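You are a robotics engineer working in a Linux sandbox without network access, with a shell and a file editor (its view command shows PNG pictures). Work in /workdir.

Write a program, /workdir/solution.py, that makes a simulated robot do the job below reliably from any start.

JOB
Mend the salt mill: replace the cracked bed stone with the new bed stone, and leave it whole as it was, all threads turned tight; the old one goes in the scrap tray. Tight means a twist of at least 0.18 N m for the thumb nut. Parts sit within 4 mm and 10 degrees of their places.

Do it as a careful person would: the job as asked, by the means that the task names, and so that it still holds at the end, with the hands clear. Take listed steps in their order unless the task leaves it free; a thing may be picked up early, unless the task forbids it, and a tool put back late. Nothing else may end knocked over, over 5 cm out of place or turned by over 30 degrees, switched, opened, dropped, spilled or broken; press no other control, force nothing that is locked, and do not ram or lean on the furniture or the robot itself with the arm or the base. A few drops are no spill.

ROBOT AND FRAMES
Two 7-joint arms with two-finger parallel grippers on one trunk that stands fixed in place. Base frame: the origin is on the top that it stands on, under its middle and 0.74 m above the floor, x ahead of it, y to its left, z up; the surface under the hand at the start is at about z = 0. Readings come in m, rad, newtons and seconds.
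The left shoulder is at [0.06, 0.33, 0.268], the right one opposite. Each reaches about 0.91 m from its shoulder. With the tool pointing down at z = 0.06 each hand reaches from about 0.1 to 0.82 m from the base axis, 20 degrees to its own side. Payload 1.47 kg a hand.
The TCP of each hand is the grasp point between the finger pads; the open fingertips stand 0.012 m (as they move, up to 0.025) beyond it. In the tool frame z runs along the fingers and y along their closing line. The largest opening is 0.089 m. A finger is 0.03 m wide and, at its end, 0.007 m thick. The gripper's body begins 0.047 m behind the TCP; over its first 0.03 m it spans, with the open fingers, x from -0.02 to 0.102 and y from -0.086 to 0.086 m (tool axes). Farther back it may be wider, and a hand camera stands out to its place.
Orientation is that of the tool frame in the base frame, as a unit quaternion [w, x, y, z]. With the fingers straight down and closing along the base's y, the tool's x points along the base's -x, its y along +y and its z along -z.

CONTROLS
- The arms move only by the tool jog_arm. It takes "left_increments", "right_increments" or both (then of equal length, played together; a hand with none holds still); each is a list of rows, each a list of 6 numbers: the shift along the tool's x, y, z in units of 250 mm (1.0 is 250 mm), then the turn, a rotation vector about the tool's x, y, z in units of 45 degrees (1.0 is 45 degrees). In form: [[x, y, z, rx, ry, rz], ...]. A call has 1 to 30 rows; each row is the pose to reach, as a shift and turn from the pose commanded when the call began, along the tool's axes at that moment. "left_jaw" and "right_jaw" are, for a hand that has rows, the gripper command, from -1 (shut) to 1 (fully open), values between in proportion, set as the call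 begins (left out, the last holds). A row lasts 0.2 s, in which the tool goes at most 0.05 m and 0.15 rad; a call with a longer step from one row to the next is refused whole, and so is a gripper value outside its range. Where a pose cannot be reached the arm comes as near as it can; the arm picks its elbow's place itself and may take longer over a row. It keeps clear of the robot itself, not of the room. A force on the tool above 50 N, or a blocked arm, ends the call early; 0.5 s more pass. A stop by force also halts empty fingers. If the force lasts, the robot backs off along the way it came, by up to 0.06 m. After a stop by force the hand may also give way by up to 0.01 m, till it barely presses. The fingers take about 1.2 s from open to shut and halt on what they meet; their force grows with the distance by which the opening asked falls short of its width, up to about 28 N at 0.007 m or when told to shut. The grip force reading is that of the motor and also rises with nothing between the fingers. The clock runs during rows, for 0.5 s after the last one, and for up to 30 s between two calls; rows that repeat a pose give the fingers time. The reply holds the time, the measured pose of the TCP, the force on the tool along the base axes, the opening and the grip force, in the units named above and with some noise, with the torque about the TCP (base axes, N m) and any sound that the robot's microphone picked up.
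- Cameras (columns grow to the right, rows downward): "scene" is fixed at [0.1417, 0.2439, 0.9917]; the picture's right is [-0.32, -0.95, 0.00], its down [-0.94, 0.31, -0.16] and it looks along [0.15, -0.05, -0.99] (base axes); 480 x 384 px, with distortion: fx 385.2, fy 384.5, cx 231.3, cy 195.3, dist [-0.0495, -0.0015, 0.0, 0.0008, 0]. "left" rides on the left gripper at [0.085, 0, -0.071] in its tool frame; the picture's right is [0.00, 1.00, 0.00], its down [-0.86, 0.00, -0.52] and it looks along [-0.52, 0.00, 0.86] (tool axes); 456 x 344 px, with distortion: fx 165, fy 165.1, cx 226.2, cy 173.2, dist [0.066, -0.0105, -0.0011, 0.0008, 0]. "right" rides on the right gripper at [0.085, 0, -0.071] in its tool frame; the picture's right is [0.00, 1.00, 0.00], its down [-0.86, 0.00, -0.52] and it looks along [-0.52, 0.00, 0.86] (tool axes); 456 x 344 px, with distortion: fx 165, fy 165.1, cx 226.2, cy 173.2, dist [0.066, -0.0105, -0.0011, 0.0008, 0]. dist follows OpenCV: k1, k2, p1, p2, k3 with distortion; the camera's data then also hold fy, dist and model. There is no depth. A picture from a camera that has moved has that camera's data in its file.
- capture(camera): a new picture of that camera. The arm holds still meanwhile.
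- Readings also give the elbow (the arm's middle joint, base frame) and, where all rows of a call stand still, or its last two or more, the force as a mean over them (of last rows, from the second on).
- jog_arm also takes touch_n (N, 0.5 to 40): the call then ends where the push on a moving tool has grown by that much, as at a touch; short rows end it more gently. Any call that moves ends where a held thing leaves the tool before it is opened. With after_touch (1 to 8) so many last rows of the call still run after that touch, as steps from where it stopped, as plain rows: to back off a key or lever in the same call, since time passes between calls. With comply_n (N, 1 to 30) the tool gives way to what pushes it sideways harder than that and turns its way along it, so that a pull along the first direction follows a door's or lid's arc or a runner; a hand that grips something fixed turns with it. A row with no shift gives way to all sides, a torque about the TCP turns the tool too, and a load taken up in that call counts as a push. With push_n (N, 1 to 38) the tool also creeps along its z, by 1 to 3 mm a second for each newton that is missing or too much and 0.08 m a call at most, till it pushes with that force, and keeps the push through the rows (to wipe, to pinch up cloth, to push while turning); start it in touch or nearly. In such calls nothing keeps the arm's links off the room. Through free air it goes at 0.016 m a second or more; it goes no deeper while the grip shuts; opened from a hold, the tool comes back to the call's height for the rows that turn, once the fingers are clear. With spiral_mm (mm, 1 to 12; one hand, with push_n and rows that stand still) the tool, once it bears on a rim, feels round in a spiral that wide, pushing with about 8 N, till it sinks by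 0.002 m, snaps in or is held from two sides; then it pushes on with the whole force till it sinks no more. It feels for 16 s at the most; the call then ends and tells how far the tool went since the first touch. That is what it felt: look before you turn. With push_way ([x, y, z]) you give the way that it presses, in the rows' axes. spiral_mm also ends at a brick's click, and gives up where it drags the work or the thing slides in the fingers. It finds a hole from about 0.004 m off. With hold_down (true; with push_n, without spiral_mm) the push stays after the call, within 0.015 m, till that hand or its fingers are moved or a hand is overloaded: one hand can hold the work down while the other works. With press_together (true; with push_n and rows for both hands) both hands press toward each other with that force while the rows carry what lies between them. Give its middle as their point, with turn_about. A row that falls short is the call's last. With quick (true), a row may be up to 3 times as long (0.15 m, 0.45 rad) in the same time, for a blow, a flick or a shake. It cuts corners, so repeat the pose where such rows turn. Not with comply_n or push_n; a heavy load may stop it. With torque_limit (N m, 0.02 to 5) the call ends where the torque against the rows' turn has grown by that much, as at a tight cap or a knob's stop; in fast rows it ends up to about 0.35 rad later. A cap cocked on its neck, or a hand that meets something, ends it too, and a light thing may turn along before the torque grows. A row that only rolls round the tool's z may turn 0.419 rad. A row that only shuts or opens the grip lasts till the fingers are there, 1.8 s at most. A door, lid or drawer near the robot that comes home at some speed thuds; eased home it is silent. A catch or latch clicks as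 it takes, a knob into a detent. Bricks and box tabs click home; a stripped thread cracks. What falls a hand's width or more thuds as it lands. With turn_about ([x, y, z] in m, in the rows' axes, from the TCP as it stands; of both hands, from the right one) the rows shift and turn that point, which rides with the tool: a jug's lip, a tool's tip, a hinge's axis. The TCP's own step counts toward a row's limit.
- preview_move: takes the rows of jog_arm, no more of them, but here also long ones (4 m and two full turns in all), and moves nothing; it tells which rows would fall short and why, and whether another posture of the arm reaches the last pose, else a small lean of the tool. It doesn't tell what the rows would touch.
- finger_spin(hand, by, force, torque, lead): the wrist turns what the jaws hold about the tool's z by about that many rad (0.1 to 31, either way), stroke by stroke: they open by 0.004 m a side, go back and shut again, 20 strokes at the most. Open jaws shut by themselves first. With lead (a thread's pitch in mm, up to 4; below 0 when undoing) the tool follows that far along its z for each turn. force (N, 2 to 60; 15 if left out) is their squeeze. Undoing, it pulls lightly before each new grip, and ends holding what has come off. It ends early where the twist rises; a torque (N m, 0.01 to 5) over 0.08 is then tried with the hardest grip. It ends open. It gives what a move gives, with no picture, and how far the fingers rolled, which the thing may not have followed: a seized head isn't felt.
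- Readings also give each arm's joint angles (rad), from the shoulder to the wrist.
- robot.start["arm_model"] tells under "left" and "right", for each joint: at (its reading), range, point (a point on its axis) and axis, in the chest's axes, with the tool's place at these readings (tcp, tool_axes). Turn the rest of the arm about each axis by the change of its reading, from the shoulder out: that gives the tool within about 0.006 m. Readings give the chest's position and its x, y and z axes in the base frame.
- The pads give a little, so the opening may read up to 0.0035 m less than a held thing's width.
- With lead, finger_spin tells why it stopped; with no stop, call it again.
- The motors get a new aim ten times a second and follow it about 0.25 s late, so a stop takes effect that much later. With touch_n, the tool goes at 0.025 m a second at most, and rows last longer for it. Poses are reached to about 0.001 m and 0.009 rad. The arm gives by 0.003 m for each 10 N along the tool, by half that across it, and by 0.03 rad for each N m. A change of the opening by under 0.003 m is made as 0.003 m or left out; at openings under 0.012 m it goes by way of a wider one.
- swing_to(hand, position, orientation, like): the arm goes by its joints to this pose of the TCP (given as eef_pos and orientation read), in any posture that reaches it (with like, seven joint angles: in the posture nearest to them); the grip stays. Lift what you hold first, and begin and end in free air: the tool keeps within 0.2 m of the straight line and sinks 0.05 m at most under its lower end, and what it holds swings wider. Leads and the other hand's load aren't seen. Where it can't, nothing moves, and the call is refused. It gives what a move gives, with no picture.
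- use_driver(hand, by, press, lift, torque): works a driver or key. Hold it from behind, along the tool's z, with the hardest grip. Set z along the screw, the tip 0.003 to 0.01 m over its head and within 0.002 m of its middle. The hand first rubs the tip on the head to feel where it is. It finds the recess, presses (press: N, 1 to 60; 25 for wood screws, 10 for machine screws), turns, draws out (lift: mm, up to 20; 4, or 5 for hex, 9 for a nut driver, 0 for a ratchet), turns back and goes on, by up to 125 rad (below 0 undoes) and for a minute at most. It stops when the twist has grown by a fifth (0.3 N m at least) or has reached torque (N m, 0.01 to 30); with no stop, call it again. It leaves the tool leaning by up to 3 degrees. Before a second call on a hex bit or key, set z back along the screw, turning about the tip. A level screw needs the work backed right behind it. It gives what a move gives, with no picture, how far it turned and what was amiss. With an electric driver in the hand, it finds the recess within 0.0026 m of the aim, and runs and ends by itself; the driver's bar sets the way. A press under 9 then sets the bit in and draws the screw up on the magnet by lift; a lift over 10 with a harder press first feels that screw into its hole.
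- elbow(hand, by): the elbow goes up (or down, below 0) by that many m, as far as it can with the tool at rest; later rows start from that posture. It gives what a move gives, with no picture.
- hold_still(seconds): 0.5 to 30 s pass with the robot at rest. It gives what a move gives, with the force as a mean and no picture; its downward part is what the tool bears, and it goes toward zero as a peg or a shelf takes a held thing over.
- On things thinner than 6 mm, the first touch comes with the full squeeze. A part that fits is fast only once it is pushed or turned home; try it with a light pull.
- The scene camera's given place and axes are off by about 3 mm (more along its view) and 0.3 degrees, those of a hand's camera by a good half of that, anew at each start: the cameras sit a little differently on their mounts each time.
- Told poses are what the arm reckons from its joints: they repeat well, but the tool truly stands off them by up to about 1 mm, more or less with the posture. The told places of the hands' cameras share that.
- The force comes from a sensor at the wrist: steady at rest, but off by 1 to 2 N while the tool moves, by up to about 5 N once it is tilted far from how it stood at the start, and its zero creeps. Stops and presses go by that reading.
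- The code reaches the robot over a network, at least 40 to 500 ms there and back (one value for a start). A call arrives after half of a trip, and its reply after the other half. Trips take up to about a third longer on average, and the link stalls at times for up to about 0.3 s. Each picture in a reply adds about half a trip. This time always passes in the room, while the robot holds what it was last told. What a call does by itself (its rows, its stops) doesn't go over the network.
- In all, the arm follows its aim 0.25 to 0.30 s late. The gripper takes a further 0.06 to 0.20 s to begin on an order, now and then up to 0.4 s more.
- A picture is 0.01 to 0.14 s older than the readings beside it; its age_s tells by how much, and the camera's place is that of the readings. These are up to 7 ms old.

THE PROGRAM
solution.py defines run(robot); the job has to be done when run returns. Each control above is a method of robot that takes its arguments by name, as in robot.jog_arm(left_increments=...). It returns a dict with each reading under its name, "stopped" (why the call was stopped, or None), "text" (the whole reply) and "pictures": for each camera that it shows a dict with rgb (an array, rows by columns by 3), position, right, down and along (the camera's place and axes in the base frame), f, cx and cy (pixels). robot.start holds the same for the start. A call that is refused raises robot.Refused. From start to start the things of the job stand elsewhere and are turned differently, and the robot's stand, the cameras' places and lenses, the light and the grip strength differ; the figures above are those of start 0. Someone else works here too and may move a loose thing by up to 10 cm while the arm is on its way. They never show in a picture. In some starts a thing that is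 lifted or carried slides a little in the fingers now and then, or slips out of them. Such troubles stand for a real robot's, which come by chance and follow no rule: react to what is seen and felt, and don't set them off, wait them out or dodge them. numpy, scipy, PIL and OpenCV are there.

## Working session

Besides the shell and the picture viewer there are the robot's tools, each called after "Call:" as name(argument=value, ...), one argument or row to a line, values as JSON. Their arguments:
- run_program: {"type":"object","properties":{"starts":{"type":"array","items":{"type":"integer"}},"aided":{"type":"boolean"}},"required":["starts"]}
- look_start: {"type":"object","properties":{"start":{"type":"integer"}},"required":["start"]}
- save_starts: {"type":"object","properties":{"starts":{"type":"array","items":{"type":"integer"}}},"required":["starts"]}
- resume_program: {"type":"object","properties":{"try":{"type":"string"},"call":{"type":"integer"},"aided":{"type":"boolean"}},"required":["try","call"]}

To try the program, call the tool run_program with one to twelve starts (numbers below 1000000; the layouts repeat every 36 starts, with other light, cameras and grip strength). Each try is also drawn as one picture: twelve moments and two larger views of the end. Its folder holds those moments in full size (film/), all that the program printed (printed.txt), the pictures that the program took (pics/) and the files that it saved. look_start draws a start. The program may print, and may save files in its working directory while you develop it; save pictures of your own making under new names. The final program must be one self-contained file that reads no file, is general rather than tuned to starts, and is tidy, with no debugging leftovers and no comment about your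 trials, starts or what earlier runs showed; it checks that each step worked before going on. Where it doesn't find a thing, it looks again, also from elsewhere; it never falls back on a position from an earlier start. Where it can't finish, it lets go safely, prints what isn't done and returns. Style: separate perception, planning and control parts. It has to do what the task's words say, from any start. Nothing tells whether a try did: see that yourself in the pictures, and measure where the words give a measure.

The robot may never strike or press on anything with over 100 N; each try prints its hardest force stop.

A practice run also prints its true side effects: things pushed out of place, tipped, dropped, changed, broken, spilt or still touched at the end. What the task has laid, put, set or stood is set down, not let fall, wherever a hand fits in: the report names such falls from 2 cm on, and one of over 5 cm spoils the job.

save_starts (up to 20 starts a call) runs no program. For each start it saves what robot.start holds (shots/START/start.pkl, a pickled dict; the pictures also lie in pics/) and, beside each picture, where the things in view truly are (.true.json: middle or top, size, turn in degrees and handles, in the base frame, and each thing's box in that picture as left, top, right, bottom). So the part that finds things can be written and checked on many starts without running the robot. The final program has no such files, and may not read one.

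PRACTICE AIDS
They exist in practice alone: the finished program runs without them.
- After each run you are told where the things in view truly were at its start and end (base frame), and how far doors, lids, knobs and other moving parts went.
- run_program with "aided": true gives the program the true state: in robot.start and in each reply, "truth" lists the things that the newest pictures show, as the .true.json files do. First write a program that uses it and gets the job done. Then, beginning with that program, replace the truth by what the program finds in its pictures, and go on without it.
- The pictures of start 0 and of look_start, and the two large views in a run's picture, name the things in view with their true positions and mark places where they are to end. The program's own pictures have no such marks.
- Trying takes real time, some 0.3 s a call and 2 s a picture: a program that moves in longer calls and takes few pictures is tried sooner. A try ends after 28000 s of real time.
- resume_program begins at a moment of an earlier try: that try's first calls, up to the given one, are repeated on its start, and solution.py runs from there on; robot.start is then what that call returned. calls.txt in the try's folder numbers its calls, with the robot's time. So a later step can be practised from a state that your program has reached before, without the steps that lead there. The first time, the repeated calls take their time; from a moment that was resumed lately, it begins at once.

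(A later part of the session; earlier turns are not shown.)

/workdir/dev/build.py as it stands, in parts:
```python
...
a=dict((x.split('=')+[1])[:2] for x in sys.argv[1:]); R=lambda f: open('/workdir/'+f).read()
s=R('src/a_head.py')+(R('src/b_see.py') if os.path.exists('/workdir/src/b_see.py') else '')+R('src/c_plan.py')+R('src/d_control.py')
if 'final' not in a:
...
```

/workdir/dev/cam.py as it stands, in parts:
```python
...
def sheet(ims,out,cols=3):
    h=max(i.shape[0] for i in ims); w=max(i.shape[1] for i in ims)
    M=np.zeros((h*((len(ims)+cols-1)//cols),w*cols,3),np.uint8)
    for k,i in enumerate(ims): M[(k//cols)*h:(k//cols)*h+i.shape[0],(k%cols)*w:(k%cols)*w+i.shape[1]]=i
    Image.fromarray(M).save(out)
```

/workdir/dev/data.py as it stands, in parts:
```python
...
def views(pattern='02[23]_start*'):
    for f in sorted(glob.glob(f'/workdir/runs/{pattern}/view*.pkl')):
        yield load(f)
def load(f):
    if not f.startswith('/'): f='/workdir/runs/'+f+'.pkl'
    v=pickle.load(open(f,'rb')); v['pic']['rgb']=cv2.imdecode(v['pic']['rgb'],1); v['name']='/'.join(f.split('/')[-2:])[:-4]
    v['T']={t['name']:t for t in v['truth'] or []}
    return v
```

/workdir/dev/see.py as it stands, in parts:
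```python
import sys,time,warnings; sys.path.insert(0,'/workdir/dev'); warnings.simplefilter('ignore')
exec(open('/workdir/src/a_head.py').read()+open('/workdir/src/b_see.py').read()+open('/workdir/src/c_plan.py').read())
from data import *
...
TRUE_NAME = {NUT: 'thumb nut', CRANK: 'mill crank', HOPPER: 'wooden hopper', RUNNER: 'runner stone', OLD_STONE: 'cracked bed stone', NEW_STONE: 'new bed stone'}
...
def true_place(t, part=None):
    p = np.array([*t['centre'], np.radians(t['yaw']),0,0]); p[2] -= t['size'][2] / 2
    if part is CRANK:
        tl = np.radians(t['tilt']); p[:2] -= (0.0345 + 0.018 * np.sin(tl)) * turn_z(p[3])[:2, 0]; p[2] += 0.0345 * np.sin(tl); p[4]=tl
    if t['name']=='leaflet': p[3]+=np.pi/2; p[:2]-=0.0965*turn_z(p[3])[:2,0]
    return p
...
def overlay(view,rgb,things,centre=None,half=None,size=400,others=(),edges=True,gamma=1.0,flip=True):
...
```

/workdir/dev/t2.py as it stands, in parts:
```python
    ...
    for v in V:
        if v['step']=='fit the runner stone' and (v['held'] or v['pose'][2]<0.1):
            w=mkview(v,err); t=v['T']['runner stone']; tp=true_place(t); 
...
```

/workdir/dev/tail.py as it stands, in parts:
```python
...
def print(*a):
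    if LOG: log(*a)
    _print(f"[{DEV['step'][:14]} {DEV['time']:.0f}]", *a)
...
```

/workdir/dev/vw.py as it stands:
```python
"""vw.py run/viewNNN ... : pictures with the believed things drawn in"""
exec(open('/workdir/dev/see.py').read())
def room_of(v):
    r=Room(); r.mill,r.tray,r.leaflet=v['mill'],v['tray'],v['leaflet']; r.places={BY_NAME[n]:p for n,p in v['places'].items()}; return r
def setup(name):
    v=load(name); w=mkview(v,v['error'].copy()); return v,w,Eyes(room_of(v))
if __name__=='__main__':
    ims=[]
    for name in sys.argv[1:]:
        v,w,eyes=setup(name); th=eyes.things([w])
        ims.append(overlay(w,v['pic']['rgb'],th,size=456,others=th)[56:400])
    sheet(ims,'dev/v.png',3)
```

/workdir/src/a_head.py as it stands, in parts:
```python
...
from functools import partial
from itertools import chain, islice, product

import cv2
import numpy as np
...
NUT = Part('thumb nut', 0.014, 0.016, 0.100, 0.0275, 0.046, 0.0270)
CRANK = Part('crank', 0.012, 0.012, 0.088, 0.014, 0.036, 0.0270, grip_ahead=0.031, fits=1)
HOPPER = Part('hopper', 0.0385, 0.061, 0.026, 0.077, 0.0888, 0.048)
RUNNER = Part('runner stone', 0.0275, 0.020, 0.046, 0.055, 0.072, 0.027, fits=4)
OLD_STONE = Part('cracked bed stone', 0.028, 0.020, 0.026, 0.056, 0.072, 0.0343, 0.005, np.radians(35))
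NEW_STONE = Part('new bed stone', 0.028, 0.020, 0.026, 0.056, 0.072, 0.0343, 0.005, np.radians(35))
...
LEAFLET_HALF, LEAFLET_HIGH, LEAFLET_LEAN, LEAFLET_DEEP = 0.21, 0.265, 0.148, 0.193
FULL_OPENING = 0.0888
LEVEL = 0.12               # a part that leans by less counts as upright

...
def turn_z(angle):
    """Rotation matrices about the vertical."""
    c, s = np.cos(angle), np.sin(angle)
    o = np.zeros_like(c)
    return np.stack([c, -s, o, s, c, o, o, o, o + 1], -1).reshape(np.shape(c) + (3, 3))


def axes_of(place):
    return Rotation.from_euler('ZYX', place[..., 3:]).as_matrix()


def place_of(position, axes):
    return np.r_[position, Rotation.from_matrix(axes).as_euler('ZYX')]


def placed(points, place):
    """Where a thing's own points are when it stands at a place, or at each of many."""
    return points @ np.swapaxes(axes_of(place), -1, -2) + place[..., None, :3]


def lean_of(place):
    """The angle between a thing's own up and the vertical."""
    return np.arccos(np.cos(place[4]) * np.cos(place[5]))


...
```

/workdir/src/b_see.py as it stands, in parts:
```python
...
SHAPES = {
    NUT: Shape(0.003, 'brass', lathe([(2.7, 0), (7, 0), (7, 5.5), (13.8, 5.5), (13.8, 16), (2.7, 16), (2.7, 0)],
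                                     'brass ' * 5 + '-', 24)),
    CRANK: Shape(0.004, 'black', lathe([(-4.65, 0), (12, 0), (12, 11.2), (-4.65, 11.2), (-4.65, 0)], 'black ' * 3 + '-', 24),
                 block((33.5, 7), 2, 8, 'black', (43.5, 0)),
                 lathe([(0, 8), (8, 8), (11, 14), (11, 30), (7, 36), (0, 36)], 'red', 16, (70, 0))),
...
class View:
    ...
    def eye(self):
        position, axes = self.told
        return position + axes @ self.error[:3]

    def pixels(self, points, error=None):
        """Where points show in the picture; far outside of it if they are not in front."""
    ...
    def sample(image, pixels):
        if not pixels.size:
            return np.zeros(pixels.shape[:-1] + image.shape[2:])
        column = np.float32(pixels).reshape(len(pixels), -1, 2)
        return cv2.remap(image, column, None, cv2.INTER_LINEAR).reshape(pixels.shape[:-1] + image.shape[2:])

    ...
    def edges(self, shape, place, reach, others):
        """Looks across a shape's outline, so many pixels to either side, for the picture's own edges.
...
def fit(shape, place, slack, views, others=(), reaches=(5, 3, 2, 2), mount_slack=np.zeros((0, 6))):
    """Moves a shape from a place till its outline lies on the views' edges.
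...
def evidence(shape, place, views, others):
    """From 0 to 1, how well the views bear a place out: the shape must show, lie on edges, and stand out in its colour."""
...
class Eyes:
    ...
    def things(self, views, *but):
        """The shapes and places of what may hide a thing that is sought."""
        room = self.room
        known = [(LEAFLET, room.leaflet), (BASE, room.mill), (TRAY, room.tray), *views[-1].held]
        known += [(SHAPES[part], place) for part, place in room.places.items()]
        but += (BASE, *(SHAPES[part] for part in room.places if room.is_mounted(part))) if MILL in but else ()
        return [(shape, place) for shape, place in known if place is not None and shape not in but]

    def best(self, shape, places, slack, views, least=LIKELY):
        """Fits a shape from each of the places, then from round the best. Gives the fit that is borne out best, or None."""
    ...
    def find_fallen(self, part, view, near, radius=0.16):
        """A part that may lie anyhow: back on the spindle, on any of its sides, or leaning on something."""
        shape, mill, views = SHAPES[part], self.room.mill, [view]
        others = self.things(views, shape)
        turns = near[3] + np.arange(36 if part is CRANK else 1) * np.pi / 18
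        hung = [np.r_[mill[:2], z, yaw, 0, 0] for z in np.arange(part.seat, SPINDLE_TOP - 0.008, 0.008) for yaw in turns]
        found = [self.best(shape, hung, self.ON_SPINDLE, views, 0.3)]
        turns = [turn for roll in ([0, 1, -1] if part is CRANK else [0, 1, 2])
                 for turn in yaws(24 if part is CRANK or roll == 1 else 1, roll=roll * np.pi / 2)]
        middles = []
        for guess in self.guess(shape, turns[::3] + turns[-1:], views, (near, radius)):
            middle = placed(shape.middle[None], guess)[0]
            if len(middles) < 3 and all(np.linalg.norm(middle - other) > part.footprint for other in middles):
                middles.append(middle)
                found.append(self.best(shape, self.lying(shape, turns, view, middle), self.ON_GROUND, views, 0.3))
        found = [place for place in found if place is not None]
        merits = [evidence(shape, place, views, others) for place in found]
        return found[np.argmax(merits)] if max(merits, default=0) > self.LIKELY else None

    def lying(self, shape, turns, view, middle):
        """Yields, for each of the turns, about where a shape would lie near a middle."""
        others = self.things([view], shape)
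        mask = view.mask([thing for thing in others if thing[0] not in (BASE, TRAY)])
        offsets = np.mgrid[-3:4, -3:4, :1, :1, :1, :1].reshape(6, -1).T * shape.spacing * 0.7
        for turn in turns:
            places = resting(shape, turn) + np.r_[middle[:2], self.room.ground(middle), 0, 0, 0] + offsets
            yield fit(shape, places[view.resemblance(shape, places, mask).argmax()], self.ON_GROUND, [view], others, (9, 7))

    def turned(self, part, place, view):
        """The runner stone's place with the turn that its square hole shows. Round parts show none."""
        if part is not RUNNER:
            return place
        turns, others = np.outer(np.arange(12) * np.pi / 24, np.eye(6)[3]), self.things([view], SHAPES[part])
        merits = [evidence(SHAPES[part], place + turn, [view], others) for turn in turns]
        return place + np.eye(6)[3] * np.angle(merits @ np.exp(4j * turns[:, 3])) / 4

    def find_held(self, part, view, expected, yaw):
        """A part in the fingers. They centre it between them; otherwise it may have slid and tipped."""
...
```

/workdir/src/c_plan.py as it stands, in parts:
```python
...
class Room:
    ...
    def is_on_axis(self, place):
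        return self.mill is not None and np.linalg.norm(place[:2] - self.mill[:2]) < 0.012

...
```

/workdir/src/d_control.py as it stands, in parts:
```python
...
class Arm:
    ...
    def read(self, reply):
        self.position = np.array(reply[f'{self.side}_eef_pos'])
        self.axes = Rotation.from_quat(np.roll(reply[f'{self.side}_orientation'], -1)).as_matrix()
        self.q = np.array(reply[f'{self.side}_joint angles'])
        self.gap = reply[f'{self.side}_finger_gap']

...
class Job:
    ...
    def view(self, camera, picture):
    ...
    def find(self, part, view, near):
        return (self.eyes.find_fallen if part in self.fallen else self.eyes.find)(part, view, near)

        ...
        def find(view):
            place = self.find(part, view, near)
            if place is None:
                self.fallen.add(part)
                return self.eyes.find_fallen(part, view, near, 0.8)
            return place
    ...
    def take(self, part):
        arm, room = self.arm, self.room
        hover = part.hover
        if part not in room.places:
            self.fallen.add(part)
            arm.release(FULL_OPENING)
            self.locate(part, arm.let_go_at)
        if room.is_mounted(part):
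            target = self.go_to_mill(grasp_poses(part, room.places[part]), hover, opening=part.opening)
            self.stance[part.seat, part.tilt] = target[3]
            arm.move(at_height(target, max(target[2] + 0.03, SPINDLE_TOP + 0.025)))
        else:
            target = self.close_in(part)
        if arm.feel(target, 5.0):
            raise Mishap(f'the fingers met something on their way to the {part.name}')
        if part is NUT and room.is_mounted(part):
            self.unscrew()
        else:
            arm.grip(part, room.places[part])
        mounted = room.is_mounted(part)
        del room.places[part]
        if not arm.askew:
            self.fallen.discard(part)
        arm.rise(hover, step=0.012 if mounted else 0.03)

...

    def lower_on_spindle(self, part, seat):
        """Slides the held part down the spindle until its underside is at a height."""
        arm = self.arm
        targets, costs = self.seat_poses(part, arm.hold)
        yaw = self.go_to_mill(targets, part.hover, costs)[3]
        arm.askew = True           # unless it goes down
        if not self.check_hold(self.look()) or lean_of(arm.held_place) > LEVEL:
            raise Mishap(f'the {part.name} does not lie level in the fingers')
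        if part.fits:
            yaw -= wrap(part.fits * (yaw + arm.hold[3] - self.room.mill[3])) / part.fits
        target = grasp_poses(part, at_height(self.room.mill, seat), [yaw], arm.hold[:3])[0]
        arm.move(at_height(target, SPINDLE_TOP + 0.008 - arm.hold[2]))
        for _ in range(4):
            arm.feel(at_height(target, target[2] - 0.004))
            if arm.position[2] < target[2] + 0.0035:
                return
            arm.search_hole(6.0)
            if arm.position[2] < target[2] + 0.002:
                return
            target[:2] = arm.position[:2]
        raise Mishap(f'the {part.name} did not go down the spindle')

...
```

```bash
cd /workdir; export OMP_NUM_THREADS=1 OPENBLAS_NUM_THREADS=1; cat > dev/t11.py <<'E'
exec(open('/workdir/dev/vw.py').read().split("if __name__")[0])
ims=[]
for name in sys.argv[1:]:
    v,w,eyes=setup(name); p=v['pose']
    c=np.r_[p[:2]+(0.15*turn_z(p[3])[:2,0] if p[2]>0.25 else 0),0.015]
    if v['held']: c=v['held_place'][:3]+[0,0,0.01]
    ims.append(overlay(w,v['pic']['rgb'],[],c,float(os.environ.get('H',0.05)),250))
sheet(ims,'dev/v.png',5)
E
python3 dev/t11.py 033_start101/view00{3,4,7,8} 035_start104/view037 034_start101/view0{03,04,07,08,09,10,13,14,17,18,21,22} 035_start104/view0{20,21,24}; grep -n -A1 "view 2[0-9]\|view 3[0-9]" runs/035_start104/log.txt | grep find | cut -c1-100
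```

```text
166-      find_held runner stone -> [240.2, 250.7, 140.8, -88.7, 0.0, 0.0] ev 0.69 0.1s
172-      find runner stone -> [239.9, 250.8, 47.0, -89.2, 0.0, 0.0] ev 0.82 0.2s
176-      find hopper -> [395.5, -277.1, 0.0, -149.7, 0.0, 0.0] ev 0.79 0.2s
180-      find hopper -> [395.5, -277.2, 0.0, -149.7, 0.0, 0.0] ev 0.73 0.1s
187-      find_held hopper -> [238.7, 250.2, 127.4, -89.8, 0.0, 0.0] ev 0.79 0.0s
193-      find hopper -> [239.6, 251.4, 26.0, -93.2, 0.0, 0.0] ev 0.83 0.2s
197-      find crank -> [377.4, -127.9, 0.0, -29.7, 0.0, 0.0] ev 0.86 0.1s
201-      find crank -> [378.5, -128.1, 0.0, -29.8, 0.0, 0.0] ev 0.86 0.1s
208-      find_held crank -> [240.3, 249.4, 138.5, -89.3, 0.0, 0.0] ev 0.81 0.0s
214-      find crank -> [240.0, 250.5, 84.7, -90.0, 0.0, 0.0] ev 0.76 0.2s
218-      find thumb nut -> [334.9, -1.2, 0.0, 173.6, 0.0, 0.0] ev 0.81 0.1s
222-      find thumb nut -> [335.1, -1.6, 0.0, 173.6, 0.0, 0.0] ev 0.89 0.1s
229-      find_held thumb nut -> [239.6, 249.6, 140.8, 90.3, 0.0, 0.0] ev 0.88 0.0s
281-      find thumb nut -> [240.0, 250.2, 99.7, -91.7, 0.0, 0.0] ev 0.89 0.2sTraceback (most recent call last):
  File "/workdir/dev/t11.py", line 4, in <module>
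    v,w,eyes=setup(name); p=v['pose']
             ~~~~~^^^^^^
  File "<string>", line 6, in setup
  File "/workdir/dev/data.py", line 7, in load
    v=pickle.load(open(f,'rb')); v['pic']['rgb']=cv2.imdecode(v['pic']['rgb'],1); v['name']='/'.join(f.split('/')[-2:])[:-4]
                  ~~~~^^^^^^^^
FileNotFoundError: [Errno 2] No such file or directory: '/workdir/runs/035_start104/view037.pkl'
```

View /workdir/dev/v.png

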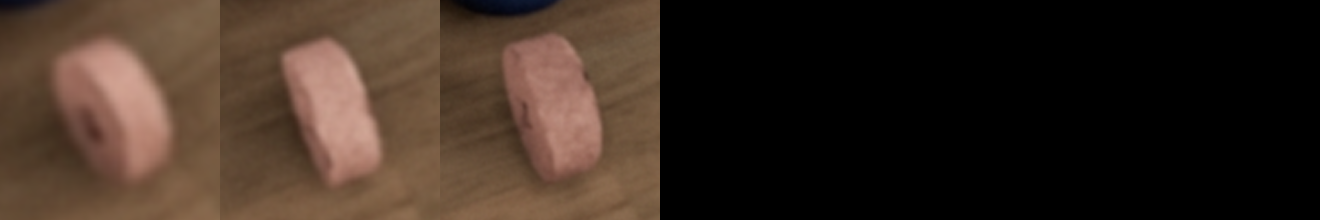

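```bash
cd /workdir; export OMP_NUM_THREADS=1 OPENBLAS_NUM_THREADS=1; awk '/view [0-9]+/{v=$2} /find/{print v, $0}' runs/035_start104/log.txt | cut -c1-60 | tail -22;  python3 dev/t11.py 033_start101/view00{3,4,7,8} 035_start104/view031 034_start101/view0{03,04,07,08,09,10,13,14,17,18,21,22} 035_start104/view0{17,20,21}
```

```text
10       find_held runner stone -> [359.4, 130.4, 140.9, -29
13       find cracked bed stone -> [200.7, -109.6, 4.0, -124
14       find new bed stone -> [237.1, 109.2, 0.0, 182.7, 0.
15       find new bed stone -> [237.6, 108.8, 0.0, 182.7, 0.
16       find_held new bed stone -> [240.3, 251.3, 139.5, -1
17       find new bed stone -> [239.8, 249.9, 25.6, -137.8, 
18       find runner stone -> [359.1, 131.3, 0.0, -30.1, 0.0
19       find runner stone -> [359.4, 131.0, 0.0, -29.6, 0.0
20       find_held runner stone -> [240.2, 250.7, 140.8, -88
21       find runner stone -> [239.9, 250.8, 47.0, -89.2, 0.
22       find hopper -> [395.5, -277.1, 0.0, -149.7, 0.0, 0.
23       find hopper -> [395.5, -277.2, 0.0, -149.7, 0.0, 0.
24       find_held hopper -> [238.7, 250.2, 127.4, -89.8, 0.
25       find hopper -> [239.6, 251.4, 26.0, -93.2, 0.0, 0.0
26       find crank -> [377.4, -127.9, 0.0, -29.7, 0.0, 0.0]
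27       find crank -> [378.5, -128.1, 0.0, -29.8, 0.0, 0.0]
28       find_held crank -> [240.3, 249.4, 138.5, -89.3, 0.0
29       find crank -> [240.0, 250.5, 84.7, -90.0, 0.0, 0.0]
30       find thumb nut -> [334.9, -1.2, 0.0, 173.6, 0.0, 0.
31       find thumb nut -> [335.1, -1.6, 0.0, 173.6, 0.0, 0.
32       find_held thumb nut -> [239.6, 249.6, 140.8, 90.3, 
33       find thumb nut -> [240.0, 250.2, 99.7, -91.7, 0.0, 
```

View /workdir/dev/v.png

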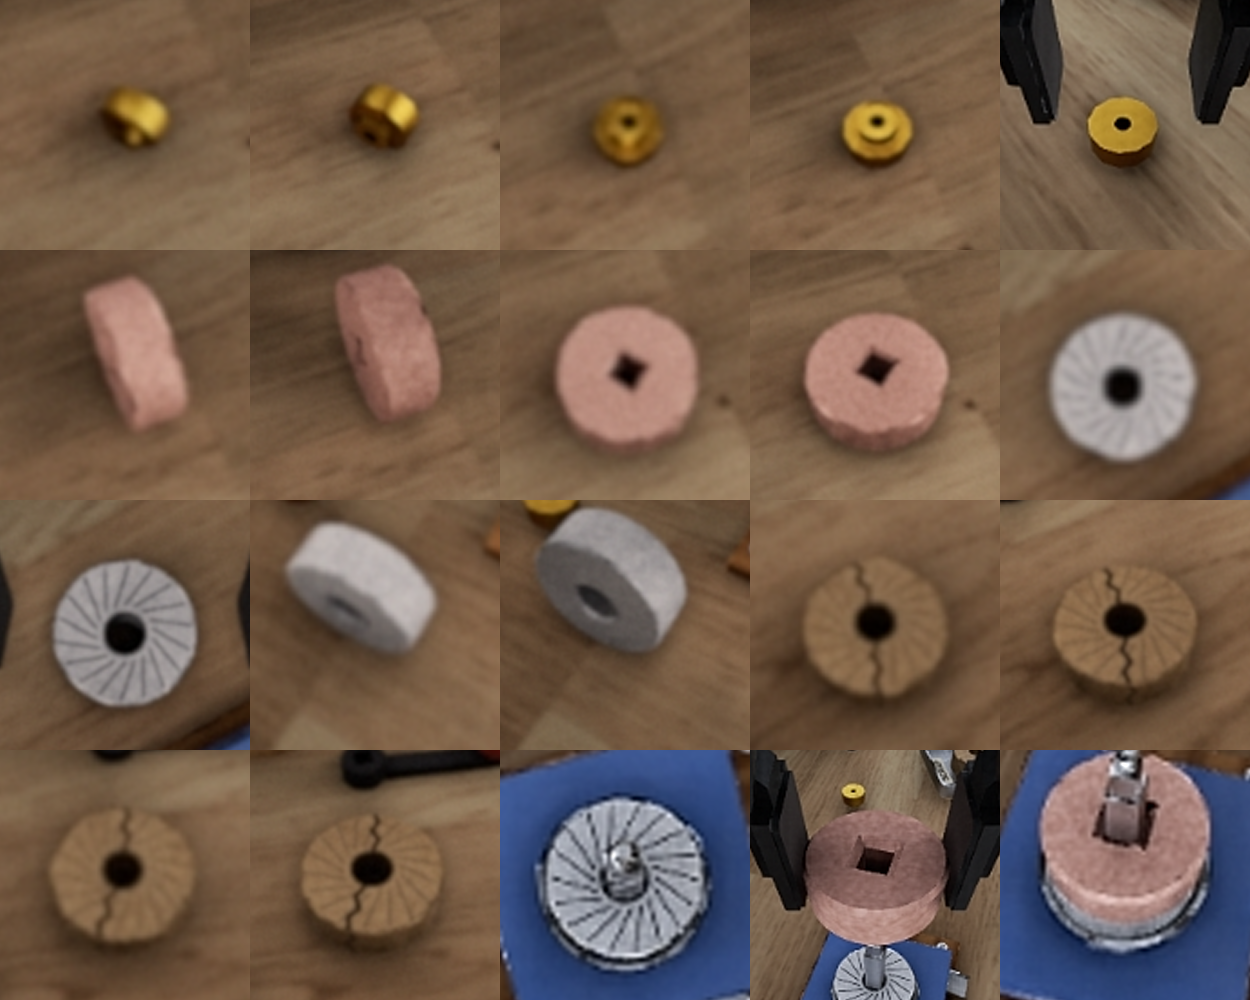

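```bash
cd /workdir; export OMP_NUM_THREADS=1 OPENBLAS_NUM_THREADS=1; cat > dev/t12.py <<'E'
exec(open('/workdir/dev/vw.py').read().split("if __name__")[0])
def face(w,rgb,place,z,half,n=200):
    g=np.moveaxis(np.mgrid[-half:half:n*1j,-half:half:n*1j,0:1],0,-1)[:,:,0]+[0,0,z]
    return cv2.remap(rgb,np.float32(w.pixels(placed(g.reshape(-1,3),place))).reshape(n,n,2),None,cv2.INTER_CUBIC)
ims=[]
for name in ['034_start101/view007','034_start101/view008']:
    v,w,eyes=setup(name); eyes.room.places.pop(RUNNER,None); p=eyes.find_fallen(RUNNER,w,np.r_[v['pose'][:2],0,0,0,0]); print(np.degrees(p[3:]))
    if lean_of(p)>1: p=place_of(p[:3]-[0,0,0.02],axes_of(p)@np.diag([1,-1,-1]))
    ims.append(face(w,v['pic']['rgb'],eyes.turned(RUNNER,p,w),0.02,0.02))
for r in sorted(glob.glob('/workdir/runs/03[05]_*')):
    for f in sorted(glob.glob(r+'/view*.pkl')):
        v=pickle.load(open(f,'rb'))
        if v['step']=='fit the runner stone' and v['caller'][-2] in('close_in','lower_on_spindle'):
            v,w,eyes=setup(f.split('runs/')[1][:-4])
            p=eyes.find_held(RUNNER,w,v['held_place'],v['pose'][3]) if v['held'] else eyes.find(RUNNER,w,v['places']['runner stone'])
            ims.append(face(w,v['pic']['rgb'],p,0.02,0.02))
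sheet(ims,'dev/v.png',6)
E
python3 dev/t12.py
```

```text
[  3.646   0.    180.   ]
[ -4.29   0.   180.  ]
```

View /workdir/dev/v.png

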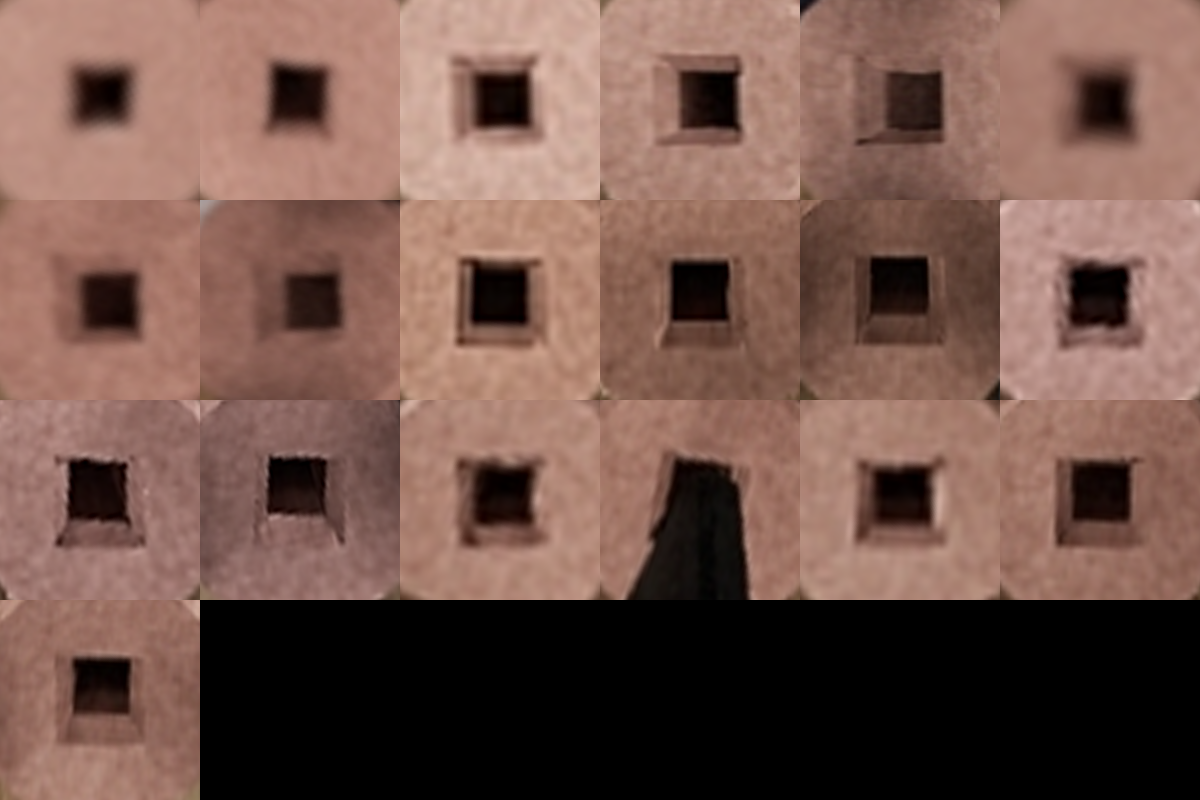

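```bash
cd /workdir; export OMP_NUM_THREADS=1 OPENBLAS_NUM_THREADS=1; awk '/== step 8 /,/== step 9 /' runs/035_start105/log.txt | grep find | cut -c1-100; cat > dev/t13.py <<'E'
exec(open('/workdir/dev/vw.py').read().split("if __name__")[0])
def flipped(part, place):
    return place_of(placed(np.array([[0,0,part.height]]), place)[0], axes_of(place) * [1, -1, -1])
def test(eyes,part,place,view):
    shape=SHAPES[part]; others=eyes.things([view],shape)
    if part is NEW_STONE:
        ring=turn_z(np.arange(128)*np.pi/64)@[0.02,0,part.height]
        sh=view.sample(view.tones,view.pixels(placed(ring,place)))[:,2]; F=np.abs(np.fft.rfft(sh))/64
        return F[8:].argmax()+8, F[8:].max().round(3), np.median(F[8:30]).round(3)
    out=[]
    for p in (place,flipped(part,place)):
        p=fit(shape,p,eyes.ON_GROUND/[1,1,1,100,1,1],[view],others,(3,2))
        e=view.edges(shape,p,3,others); inner=np.linalg.norm(e.marks[:,:2],axis=1)<0.7*part.radius
        out+= [((e.strengths*np.exp(-0.5*(e.offsets/1.0)**2)-0.4)*e.lengths)[inner].sum()]
    return np.round(out,1), round(out[0]-out[1],1)
for name,part in [('034_start101/view007',RUNNER),('034_start101/view008',RUNNER),('033_start101/view007',NUT),('033_start101/view008',NUT)]:
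    v,w,eyes=setup(name); eyes.room.places.pop(part,None); p=eyes.find(part,w,np.r_[v['pose'][:2],0,0,0,0]); print('INV',name,part.name,test(eyes,part,p,w))
for part,step in ((RUNNER,'fit the runner stone'),(NUT,'screw the thumb nut tight'),(NEW_STONE,'fit the new bed stone')):
  for r in sorted(glob.glob('/workdir/runs/03[05]_*')+glob.glob('/workdir/runs/02[23]_*')):
    res=[]
    for f in sorted(glob.glob(r+'/view*.pkl')):
        v=pickle.load(open(f,'rb'))
        if v['step']==step and 'close_in' in v['caller'][-3:]:
            v,w,eyes=setup(f.split('runs/')[1][:-4]); eyes.room.mill,eyes.room.tray,eyes.room.leaflet=[np.r_[x,0,0][:6] for x in (v['mill'],v['tray'],v['leaflet'])]; eyes.room.places={k:np.r_[x,0,0][:6] for k,x in eyes.room.places.items()}
            p=eyes.find(part,w,eyes.room.places[part])
            if p is not None: res.append(('%.2f'%v['pose'][2],*test(eyes,part,p,w)))
    if res: print(part.name[:6],r[-12:],*[' '.join(map(str,x))+' |' for x in res])
E
python3 dev/t13.py
```

```text
      find runner stone -> [449.3, 504.3, 0.0, -151.7, 0.0, 0.0] ev 0.82 0.2s
      find runner stone -> [453.6, 453.5, 0.0, -138.2, 0.0, 0.0] ev 0.81 0.3s
      find runner stone -> [452.9, 453.8, 0.0, -149.3, 0.0, 0.0] ev 0.81 0.2s
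      find runner stone -> [453.2, 453.4, 0.0, -149.3, 0.0, 0.0] ev 0.85 0.2s
      find_held runner stone -> [340.3, 349.7, 141.1, -89.8, 0.0, 0.0] ev 0.71 0.1s
      find runner stone -> [340.1, 348.8, 47.6, -94.9, 0.0, 0.0] ev 0.81 0.2s
INV 034_start101/view007 runner stone (array([ 3.3, 12.5]), np.float64(-9.2))
INV 034_start101/view008 runner stone (array([ 2.1, 10.4]), np.float64(-8.3))
INV 033_start101/view007 thumb nut (array([3. , 9.9]), np.float64(-6.9))
INV 033_start101/view008 thumb nut (array([-2.4,  5. ]), np.float64(-7.4))Traceback (most recent call last):
  File "/workdir/dev/t13.py", line 24, in <module>
    v,w,eyes=setup(f.split('runs/')[1][:-4]); eyes.room.mill,eyes.room.tray,eyes.room.leaflet=[np.r_[x,0,0][:6] for x in (v['mill'],v['tray'],v['leaflet'])]; eyes.room.places={k:np.r_[x,0,0][:6] for k,x in eyes.room.places.items()}
             ~~~~~^^^^^^^^^^^^^^^^^^^^^^^^^^
  File "<string>", line 6, in setup
KeyError: 'error'
```

```bash
cd /workdir; export OMP_NUM_THREADS=1 OPENBLAS_NUM_THREADS=1; sed -i "s#v=load(name); w=mkview(v,v\['error'\].copy())#v=load(name); w=mkview(v,v.get('error',np.zeros(6)).copy())#" dev/vw.py; sed -i 's/np.round(out,1), round(out\[0\]-out\[1\],1)/(float(round(out[0]-out[1],1)),)/' dev/t13.py; python3 dev/t13.py 2>&1 | cut -c1-150
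```

```text
INV 034_start101/view007 runner stone (-9.2,)
INV 034_start101/view008 runner stone (-8.3,)
INV 033_start101/view007 thumb nut (-6.9,)
INV 033_start101/view008 thumb nut (-7.4,)
runner /022_start23 0.17 14.8 | 0.06 45.1 |
runner /023_start12 0.17 16.1 | 0.06 35.1 |
runner /023_start16 0.17 4.8 | 0.06 -20.5 |
runner /023_start26 0.17 15.4 | 0.06 57.9 | 0.17 7.1 | 0.06 30.2 |
runner /023_start30 0.17 -0.5 | 0.06 24.4 |
runner /023_start35 0.17 -3.6 | 0.06 15.1 |
runner s/023_start4 0.17 -0.9 | 0.06 27.5 |
runner s/023_start9 0.17 14.2 | 0.06 16.4 |
runner 030_start100 0.17 11.6 | 0.06 40.1 |
runner 030_start101 0.17 4.8 | 0.06 26.9 |
runner 030_start103 0.17 12.8 | 0.06 18.4 |
runner 035_start104 0.17 5.9 | 0.06 24.8 |
runner 035_start105 0.17 14.3 | 0.06 3.9 | 0.17 8.8 | 0.06 21.1 |
thumb  /022_start23 0.17 21.4 | 0.17 20.8 | 0.06 29.0 |
thumb  /023_start12 0.17 21.0 | 0.17 21.3 | 0.06 39.3 |
thumb  /023_start26 0.17 21.7 | 0.17 20.7 | 0.06 28.0 |
thumb  /023_start30 0.17 21.6 | 0.17 21.3 | 0.06 35.3 |
thumb  s/023_start4 0.17 19.9 | 0.17 20.8 | 0.06 28.9 |
thumb  s/023_start9 0.17 18.7 | 0.17 21.8 | 0.06 39.7 |
thumb  030_start100 0.17 21.2 | 0.06 26.1 |
thumb  030_start101 0.17 21.1 | 0.06 37.9 |
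thumb  030_start103 0.17 19.0 | 0.06 31.6 |
thumb  035_start104 0.17 19.1 | 0.06 33.6 |
thumb  035_start105 0.17 19.3 | 0.06 37.9 |
new be /022_start23 0.17 18 0.094 0.006 | 0.06 18 0.193 0.006 |
new be /023_start12 0.17 18 0.109 0.005 | 0.06 18 0.219 0.006 |
new be /023_start16 0.17 18 0.109 0.004 | 0.06 18 0.223 0.007 |
new be /023_start26 0.18 18 0.112 0.005 | 0.06 18 0.192 0.005 |
new be /023_start30 0.17 18 0.062 0.003 | 0.06 18 0.154 0.004 |
new be /023_start31 0.17 18 0.138 0.008 | 0.09 18 0.205 0.008 | 0.17 18 0.152 0.009 | 0.09 18 0.229 0.007 | 0.17 18 0.153 0.008 | 0.09 18 0.228 0.008 
new be /023_start35 0.17 18 0.047 0.003 | 0.06 18 0.134 0.006 |
new be s/023_start4 0.17 18 0.072 0.004 | 0.06 18 0.163 0.005 |
new be s/023_start9 0.17 18 0.124 0.006 | 0.07 18 0.209 0.013 |
new be 030_start100 0.17 18 0.15 0.007 | 0.06 18 0.226 0.008 | 0.17 18 0.123 0.006 | 0.06 18 0.231 0.01 |
new be 030_start101 0.17 18 0.049 0.004 | 0.07 18 0.146 0.006 |
new be 030_start103 0.17 18 0.177 0.007 | 0.06 18 0.217 0.008 |
new be 035_start104 0.18 18 0.161 0.01 | 0.06 18 0.247 0.011 |
new be 035_start105 0.17 18 0.122 0.008 | 0.06 18 0.219 0.008 |
```

```bash
cd /workdir; export OMP_NUM_THREADS=1 OPENBLAS_NUM_THREADS=1; cat > /tmp/t.py <<'E'
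exec(open('/workdir/dev/t13.py').read().split("for name,part in")[0])
ims=[]
for f in sorted(glob.glob('/workdir/runs/023_start16/view*.pkl')):
    v=pickle.load(open(f,'rb'))
    if v['step']=='fit the runner stone' and 'close_in' in v['caller'][-3:]:
        v,w,eyes=setup(f.split('runs/')[1][:-4]); eyes.room.mill,eyes.room.tray,eyes.room.leaflet=[np.r_[x,0,0][:6] for x in (v['mill'],v['tray'],v['leaflet'])]; eyes.room.places={k:np.r_[x,0,0][:6] for k,x in eyes.room.places.items()}
        p=eyes.find(RUNNER,w,eyes.room.places[RUNNER]); print(p,true_place(v['T']['runner stone']))
        for q in (p,flipped(RUNNER,p)):
            q=fit(SHAPES[RUNNER],q,eyes.ON_GROUND/[1,1,1,100,1,1],[w],[],(3,2)); print(q)
            ims.append(overlay(w,v['pic']['rgb'],[(SHAPES[RUNNER],q)],p[:3]+[0,0,0.02],0.035,300))
sheet(ims,'dev/v.png',4)
E
python3 /tmp/t.py
```

```text
[ 0.322 -0.112  0.    -6.81   0.     0.   ] [ 0.32  -0.11   0.    -0.524  0.     0.   ]
[ 0.322 -0.112  0.    -6.81   0.     0.   ]
[ 0.323 -0.112  0.02  -0.527  0.     3.142]
[ 0.323 -0.111  0.    -0.621  0.     0.   ] [ 0.32  -0.11   0.    -0.524  0.     0.   ]
[ 0.322 -0.112  0.    -0.621  0.     0.   ]
[ 0.323 -0.112  0.02  -0.621  0.     3.142]
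```

View /workdir/dev/v.png

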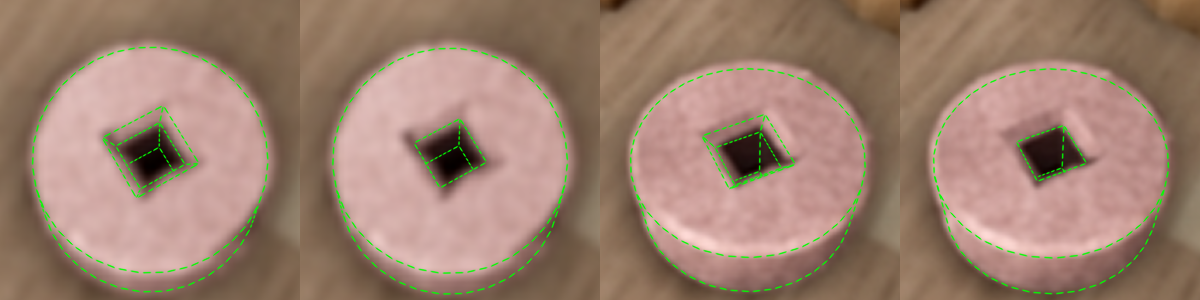

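```bash
cd /workdir; export OMP_NUM_THREADS=1 OPENBLAS_NUM_THREADS=1; sed -i 's#eyes.ON_GROUND/\[1,1,1,100,1,1\],\[view\],others,(3,2)#np.eye(6)[:3]*0.003,[view],others,(3,2,2)#' dev/t13.py; python3 dev/t13.py 2>&1 | grep -v "^new" | cut -c1-150
```

```text
INV 034_start101/view007 runner stone (-9.5,)
INV 034_start101/view008 runner stone (-12.0,)
INV 033_start101/view007 thumb nut (-6.8,)
INV 033_start101/view008 thumb nut (-7.8,)
runner /022_start23 0.17 14.7 | 0.06 35.6 |
runner /023_start12 0.17 16.5 | 0.06 40.9 |
runner /023_start16 0.17 6.2 | 0.06 26.2 |
runner /023_start26 0.17 13.7 | 0.06 52.2 | 0.17 6.4 | 0.06 27.0 |
runner /023_start30 0.17 -0.1 | 0.06 20.0 |
runner /023_start35 0.17 -2.5 | 0.06 13.5 |
runner s/023_start4 0.17 -0.5 | 0.06 29.6 |
runner s/023_start9 0.17 14.7 | 0.06 52.1 |
runner 030_start100 0.17 13.4 | 0.06 44.3 |
runner 030_start101 0.17 4.8 | 0.06 30.8 |
runner 030_start103 0.17 13.6 | 0.06 28.4 |
runner 035_start104 0.17 6.4 | 0.06 29.8 |
runner 035_start105 0.17 15.5 | 0.06 3.5 | 0.17 9.9 | 0.06 36.1 |
thumb  /022_start23 0.17 21.4 | 0.17 20.8 | 0.06 29.5 |
thumb  /023_start12 0.17 21.2 | 0.17 21.3 | 0.06 37.7 |
thumb  /023_start26 0.17 21.8 | 0.17 20.0 | 0.06 28.0 |
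thumb  /023_start30 0.17 21.7 | 0.17 21.3 | 0.06 36.8 |
thumb  s/023_start4 0.17 20.0 | 0.17 20.8 | 0.06 29.5 |
thumb  s/023_start9 0.17 19.4 | 0.17 22.0 | 0.06 41.1 |
thumb  030_start100 0.17 21.4 | 0.06 26.2 |
thumb  030_start101 0.17 21.2 | 0.06 34.5 |
thumb  030_start103 0.17 19.2 | 0.06 28.8 |
thumb  035_start104 0.17 19.3 | 0.06 29.8 |
thumb  035_start105 0.17 19.5 | 0.06 34.9 |
```

```bash
cd /workdir; export OMP_NUM_THREADS=1 OPENBLAS_NUM_THREADS=1; cp -r src /tmp/src_v3; python3 - <<'E'
import re
def sub(f,a,b):
    s=open(f).read(); assert s.count(a)==1,(f,a,s.count(a)); open(f,'w').write(s.replace(a,b))
B='/workdir/src/b_see.py'; A='/workdir/src/a_head.py'; D='/workdir/src/d_control.py'
sub(A,"FULL_OPENING = 0.0888\n","FURROWS = 18               # on a bed stone's top\nFULL_OPENING = 0.0888\n")
sub(B,"""        found = [place for place in found if place is not None]
        merits = [evidence(shape, place, views, others) for place in found]
        return found[np.argmax(merits)] if max(merits, default=0) > self.LIKELY else None
""","""        found = [place for place in found if place is not None]
        leaning = [self.best(shape, [place], self.ANYHOW, views) for place in found]
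        found += [place for place in leaning if place is not None and place not_level]
        merits = [evidence(shape, place, views, others) for place in found]
        return self.way_up(part, found[np.argmax(merits)], view, near) if max(merits, default=0) > self.LIKELY else None
""")
s=open(B).read()
i=s.index("        found = [place for place in found if place is not None]\n        leaning"); j=s.index("    def lying(")
s=s[:i]+'''        found = [(evidence(shape, place, views, others), place) for place in found if place is not None]
        for _, rest in found[:]:
            place = self.best(shape, [rest], self.ANYHOW, views)
            if place is not None and axes_of(place)[:, 2] @ axes_of(rest)[:, 2] < np.cos(LEVEL):
                found.append((evidence(shape, place, views, others) - 0.08, place))
        merit, place = max(found, key=itemgetter(0), default=(0, None))
        return self.turned(part, self.way_up(part, place, view, near), view) if merit > self.LIKELY else None

'''+s[j:]
i=s.index("    def turned(")
s=s[:i]+'''    def way_up(self, part, place, view, expected):
        """The stones and the nut have much the same outline either way up: the face that shows decides, if one does."""
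        up, sight = axes_of(place)[:, 2], view.eye - place[:3]
        if part in (CRANK, HOPPER) or part is NUT and abs(up[2]) < 0.9:
            return place
        places = place, place_of(place[:3] + part.height * up, axes_of(place) * [1, -1, -1])
        if part is OLD_STONE or abs(up @ sight) < 0.4 * np.linalg.norm(sight) or self.room.is_on_axis(place):
            return max(places, key=lambda place: axes_of(place)[:, 2] @ (axes_of(expected)[:, 2] + [0, 0, 2]))
        return max(places, key=lambda place: self.face_merit(part, place, view) + 1.5 * np.cos(lean_of(place)))

    def face_merit(self, part, place, view):
        """How far the face that shows looks as it would at a place: the new stone's furrows, or the edges round a hole."""
        shape, others = SHAPES[part], self.things([view], SHAPES[part])
        if part is NEW_STONE:
            ring = placed(turn_z(np.arange(128) * np.pi / 64) @ [0.02, 0.0, part.height], place)
            ripple = abs(np.fft.rfft(view.sample(view.tones, view.pixels(ring))[:, 2])[FURROWS]) / 64
            return 400 * (ripple - 0.03) * (axes_of(place)[:, 2] @ (view.eye - place[:3]) > 0)
        place = fit(shape, self.turned(part, place, view), 0.003 * np.eye(6)[:3], [view], others, (3, 2, 2))
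        edges = view.edges(shape, place, 3, others)
        if edges is None:
            return 0.0
        inner = np.linalg.norm(edges.marks[:, :2], axis=1) < 0.7 * part.radius
        return (edges.strengths * np.exp(-0.5 * edges.offsets ** 2) - 0.4) @ (edges.lengths * inner)

'''+s[i:]
s=s.replace('''        turns, others = np.outer(np.arange(12) * np.pi / 24, np.eye(6)[3]), self.things([view], SHAPES[part])
        merits = [evidence(SHAPES[part], place + turn, [view], others) for turn in turns]
        return place + np.eye(6)[3] * np.angle(merits @ np.exp(4j * turns[:, 3])) / 4
''','''        turns, others = np.arange(12) * np.pi / 24, self.things([view], SHAPES[part])
        merits = [evidence(SHAPES[part], spun(place, turn), [view], others) for turn in turns]
        return spun(place, np.angle(merits @ np.exp(4j * turns)) / 4)
''')
open(B,'w').write(s)
sub(A,"def placed(points",'''def spun(place, angle):
    """A place turned about the thing's own axis."""
    return place_of(place[:3], axes_of(place) @ turn_z(angle))


def placed(points''')
sub(A,"from itertools import chain, islice, product\n","from itertools import chain, islice, product\nfrom operator import itemgetter\n")
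E
cat > dev/t14.py <<'E'
exec(open('/workdir/dev/vw.py').read().split("if __name__")[0])
ims=[]; R=float(os.environ.get('R',0.16))
for name in sys.argv[1:]:
    v,w,eyes=setup(name); part=next(p for p in TRUE_NAME if p.name in v['step']); sh=SHAPES[part]; eyes.room.places.pop(part,None); o=eyes.things([w],sh)
    if v['held']: continue
    p=v['pose']; near=np.r_[p[:2]+(0.15*turn_z(p[3])[:2,0] if p[2]>0.25 else 0),0,0,0,0]; t0=time.time(); b=eyes.find_fallen(part,w,near,R)
    print(name[:3],name[-3:],part.name[:7],'z %.2f'%v['pose'][2],'->',None if b is None else ((placed(sh.middle[None],b)[0]*1000).round(0).tolist(),'up',axes_of(b)[:,2].round(2).tolist(),round(float(evidence(sh,b,[w],o)),2)),'%.1fs'%(time.time()-t0))
    ims.append(overlay(w,v['pic']['rgb'],[(sh,b)] if b is not None and not os.environ.get('RAW') else [],near[:3] if b is None else placed(sh.middle[None],b)[0],max(0.025,part.footprint*1.6),200))
sheet(ims,'dev/v.png',7)
E
(python3 dev/t14.py 032_start101/view0{04,05,06,08,09,10} 033_start101/view00{2,3,4,6,7,8} > /tmp/a.txt; cp dev/v.png /tmp/a.png) & (sleep 3; python3 dev/t14.py 034_start101/view0{02,03,04,06,07,08,12,13,14,16,17,18,20,21,22} > /tmp/b.txt); wait; cat /tmp/a.txt /tmp/b.txt
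```

```text
032 004 crank z 0.26 -> ([319.0, -129.0, 12.0], 'up', [0.48, -0.88, 0.0], 0.65) 5.9s
032 005 crank z 0.17 -> ([320.0, -128.0, 12.0], 'up', [0.49, -0.87, 0.0], 0.79) 3.8s
032 006 crank z 0.08 -> ([320.0, -128.0, 12.0], 'up', [0.49, -0.87, 0.0], 0.7) 8.2s
032 008 hopper z 0.26 -> ([329.0, 36.0, 38.0], 'up', [0.27, -0.96, 0.0], 0.72) 2.7s
032 009 hopper z 0.17 -> ([329.0, 35.0, 38.0], 'up', [0.24, -0.97, 0.0], 0.78) 2.4s
032 010 hopper z 0.10 -> ([329.0, 34.0, 38.0], 'up', [0.25, -0.97, 0.0], 0.72) 1.6s
033 002 thumb n z 0.26 -> ([338.0, -272.0, 14.0], 'up', [-0.65, 0.76, 0.0], 0.74) 1.3s
033 003 thumb n z 0.17 -> ([341.0, -270.0, 14.0], 'up', [-0.69, 0.72, 0.0], 0.7) 1.2s
033 004 thumb n z 0.08 -> ([339.0, -272.0, 14.0], 'up', [-0.61, 0.79, 0.0], 0.73) 1.3s
033 006 thumb n z 0.26 -> ([370.0, -303.0, 8.0], 'up', [0.0, 0.0, 1.0], 0.67) 1.3s
033 007 thumb n z 0.17 -> ([372.0, -303.0, 8.0], 'up', [-0.0, -0.0, -1.0], 0.73) 1.4s
033 008 thumb n z 0.08 -> ([370.0, -302.0, 8.0], 'up', [0.0, -0.0, -1.0], 0.4) 2.5s
034 002 runner  z 0.26 -> ([387.0, -296.0, 28.0], 'up', [0.04, -1.0, 0.0], 0.73) 1.6s
034 003 runner  z 0.17 -> ([388.0, -294.0, 28.0], 'up', [-0.03, 1.0, -0.0], 0.73) 1.6s
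034 004 runner  z 0.07 -> ([388.0, -295.0, 28.0], 'up', [0.02, -1.0, 0.0], 0.65) 1.5s
034 006 runner  z 0.26 -> ([334.0, -279.0, 10.0], 'up', [-0.0, 0.0, 1.0], 0.74) 1.7s
034 007 runner  z 0.17 -> ([335.0, -279.0, 10.0], 'up', [-0.0, -0.0, -1.0], 0.76) 2.9s
034 008 runner  z 0.08 -> ([336.0, -279.0, 10.0], 'up', [-0.0, -0.0, -1.0], 0.75) 3.0s
034 012 new bed z 0.26 -> ([355.0, 144.0, 28.0], 'up', [-1.0, 0.01, 0.0], 0.71) 2.8s
034 013 new bed z 0.17 -> ([354.0, 144.0, 28.0], 'up', [-1.0, -0.0, 0.0], 0.8) 2.9s
034 014 new bed z 0.07 -> ([354.0, 144.0, 28.0], 'up', [-1.0, 0.02, 0.0], 0.78) 3.9s
034 016 cracked z 0.26 -> ([178.0, -49.0, 10.0], 'up', [0.0, 0.0, 1.0], 0.61) 4.3s
034 017 cracked z 0.17 -> ([179.0, -51.0, 10.0], 'up', [0.0, -0.0, 1.0], 0.67) 4.1s
034 018 cracked z 0.07 -> ([180.0, -50.0, 10.0], 'up', [-0.0, 0.0, 1.0], 0.64) 4.1s
034 020 cracked z 0.26 -> None 4.5s
034 021 cracked z 0.17 -> ([227.0, -38.0, 10.0], 'up', [0.0, 0.0, 1.0], 0.67) 4.2s
034 022 cracked z 0.08 -> ([228.0, -37.0, 10.0], 'up', [0.0, -0.0, 1.0], 0.6) 4.4s
```

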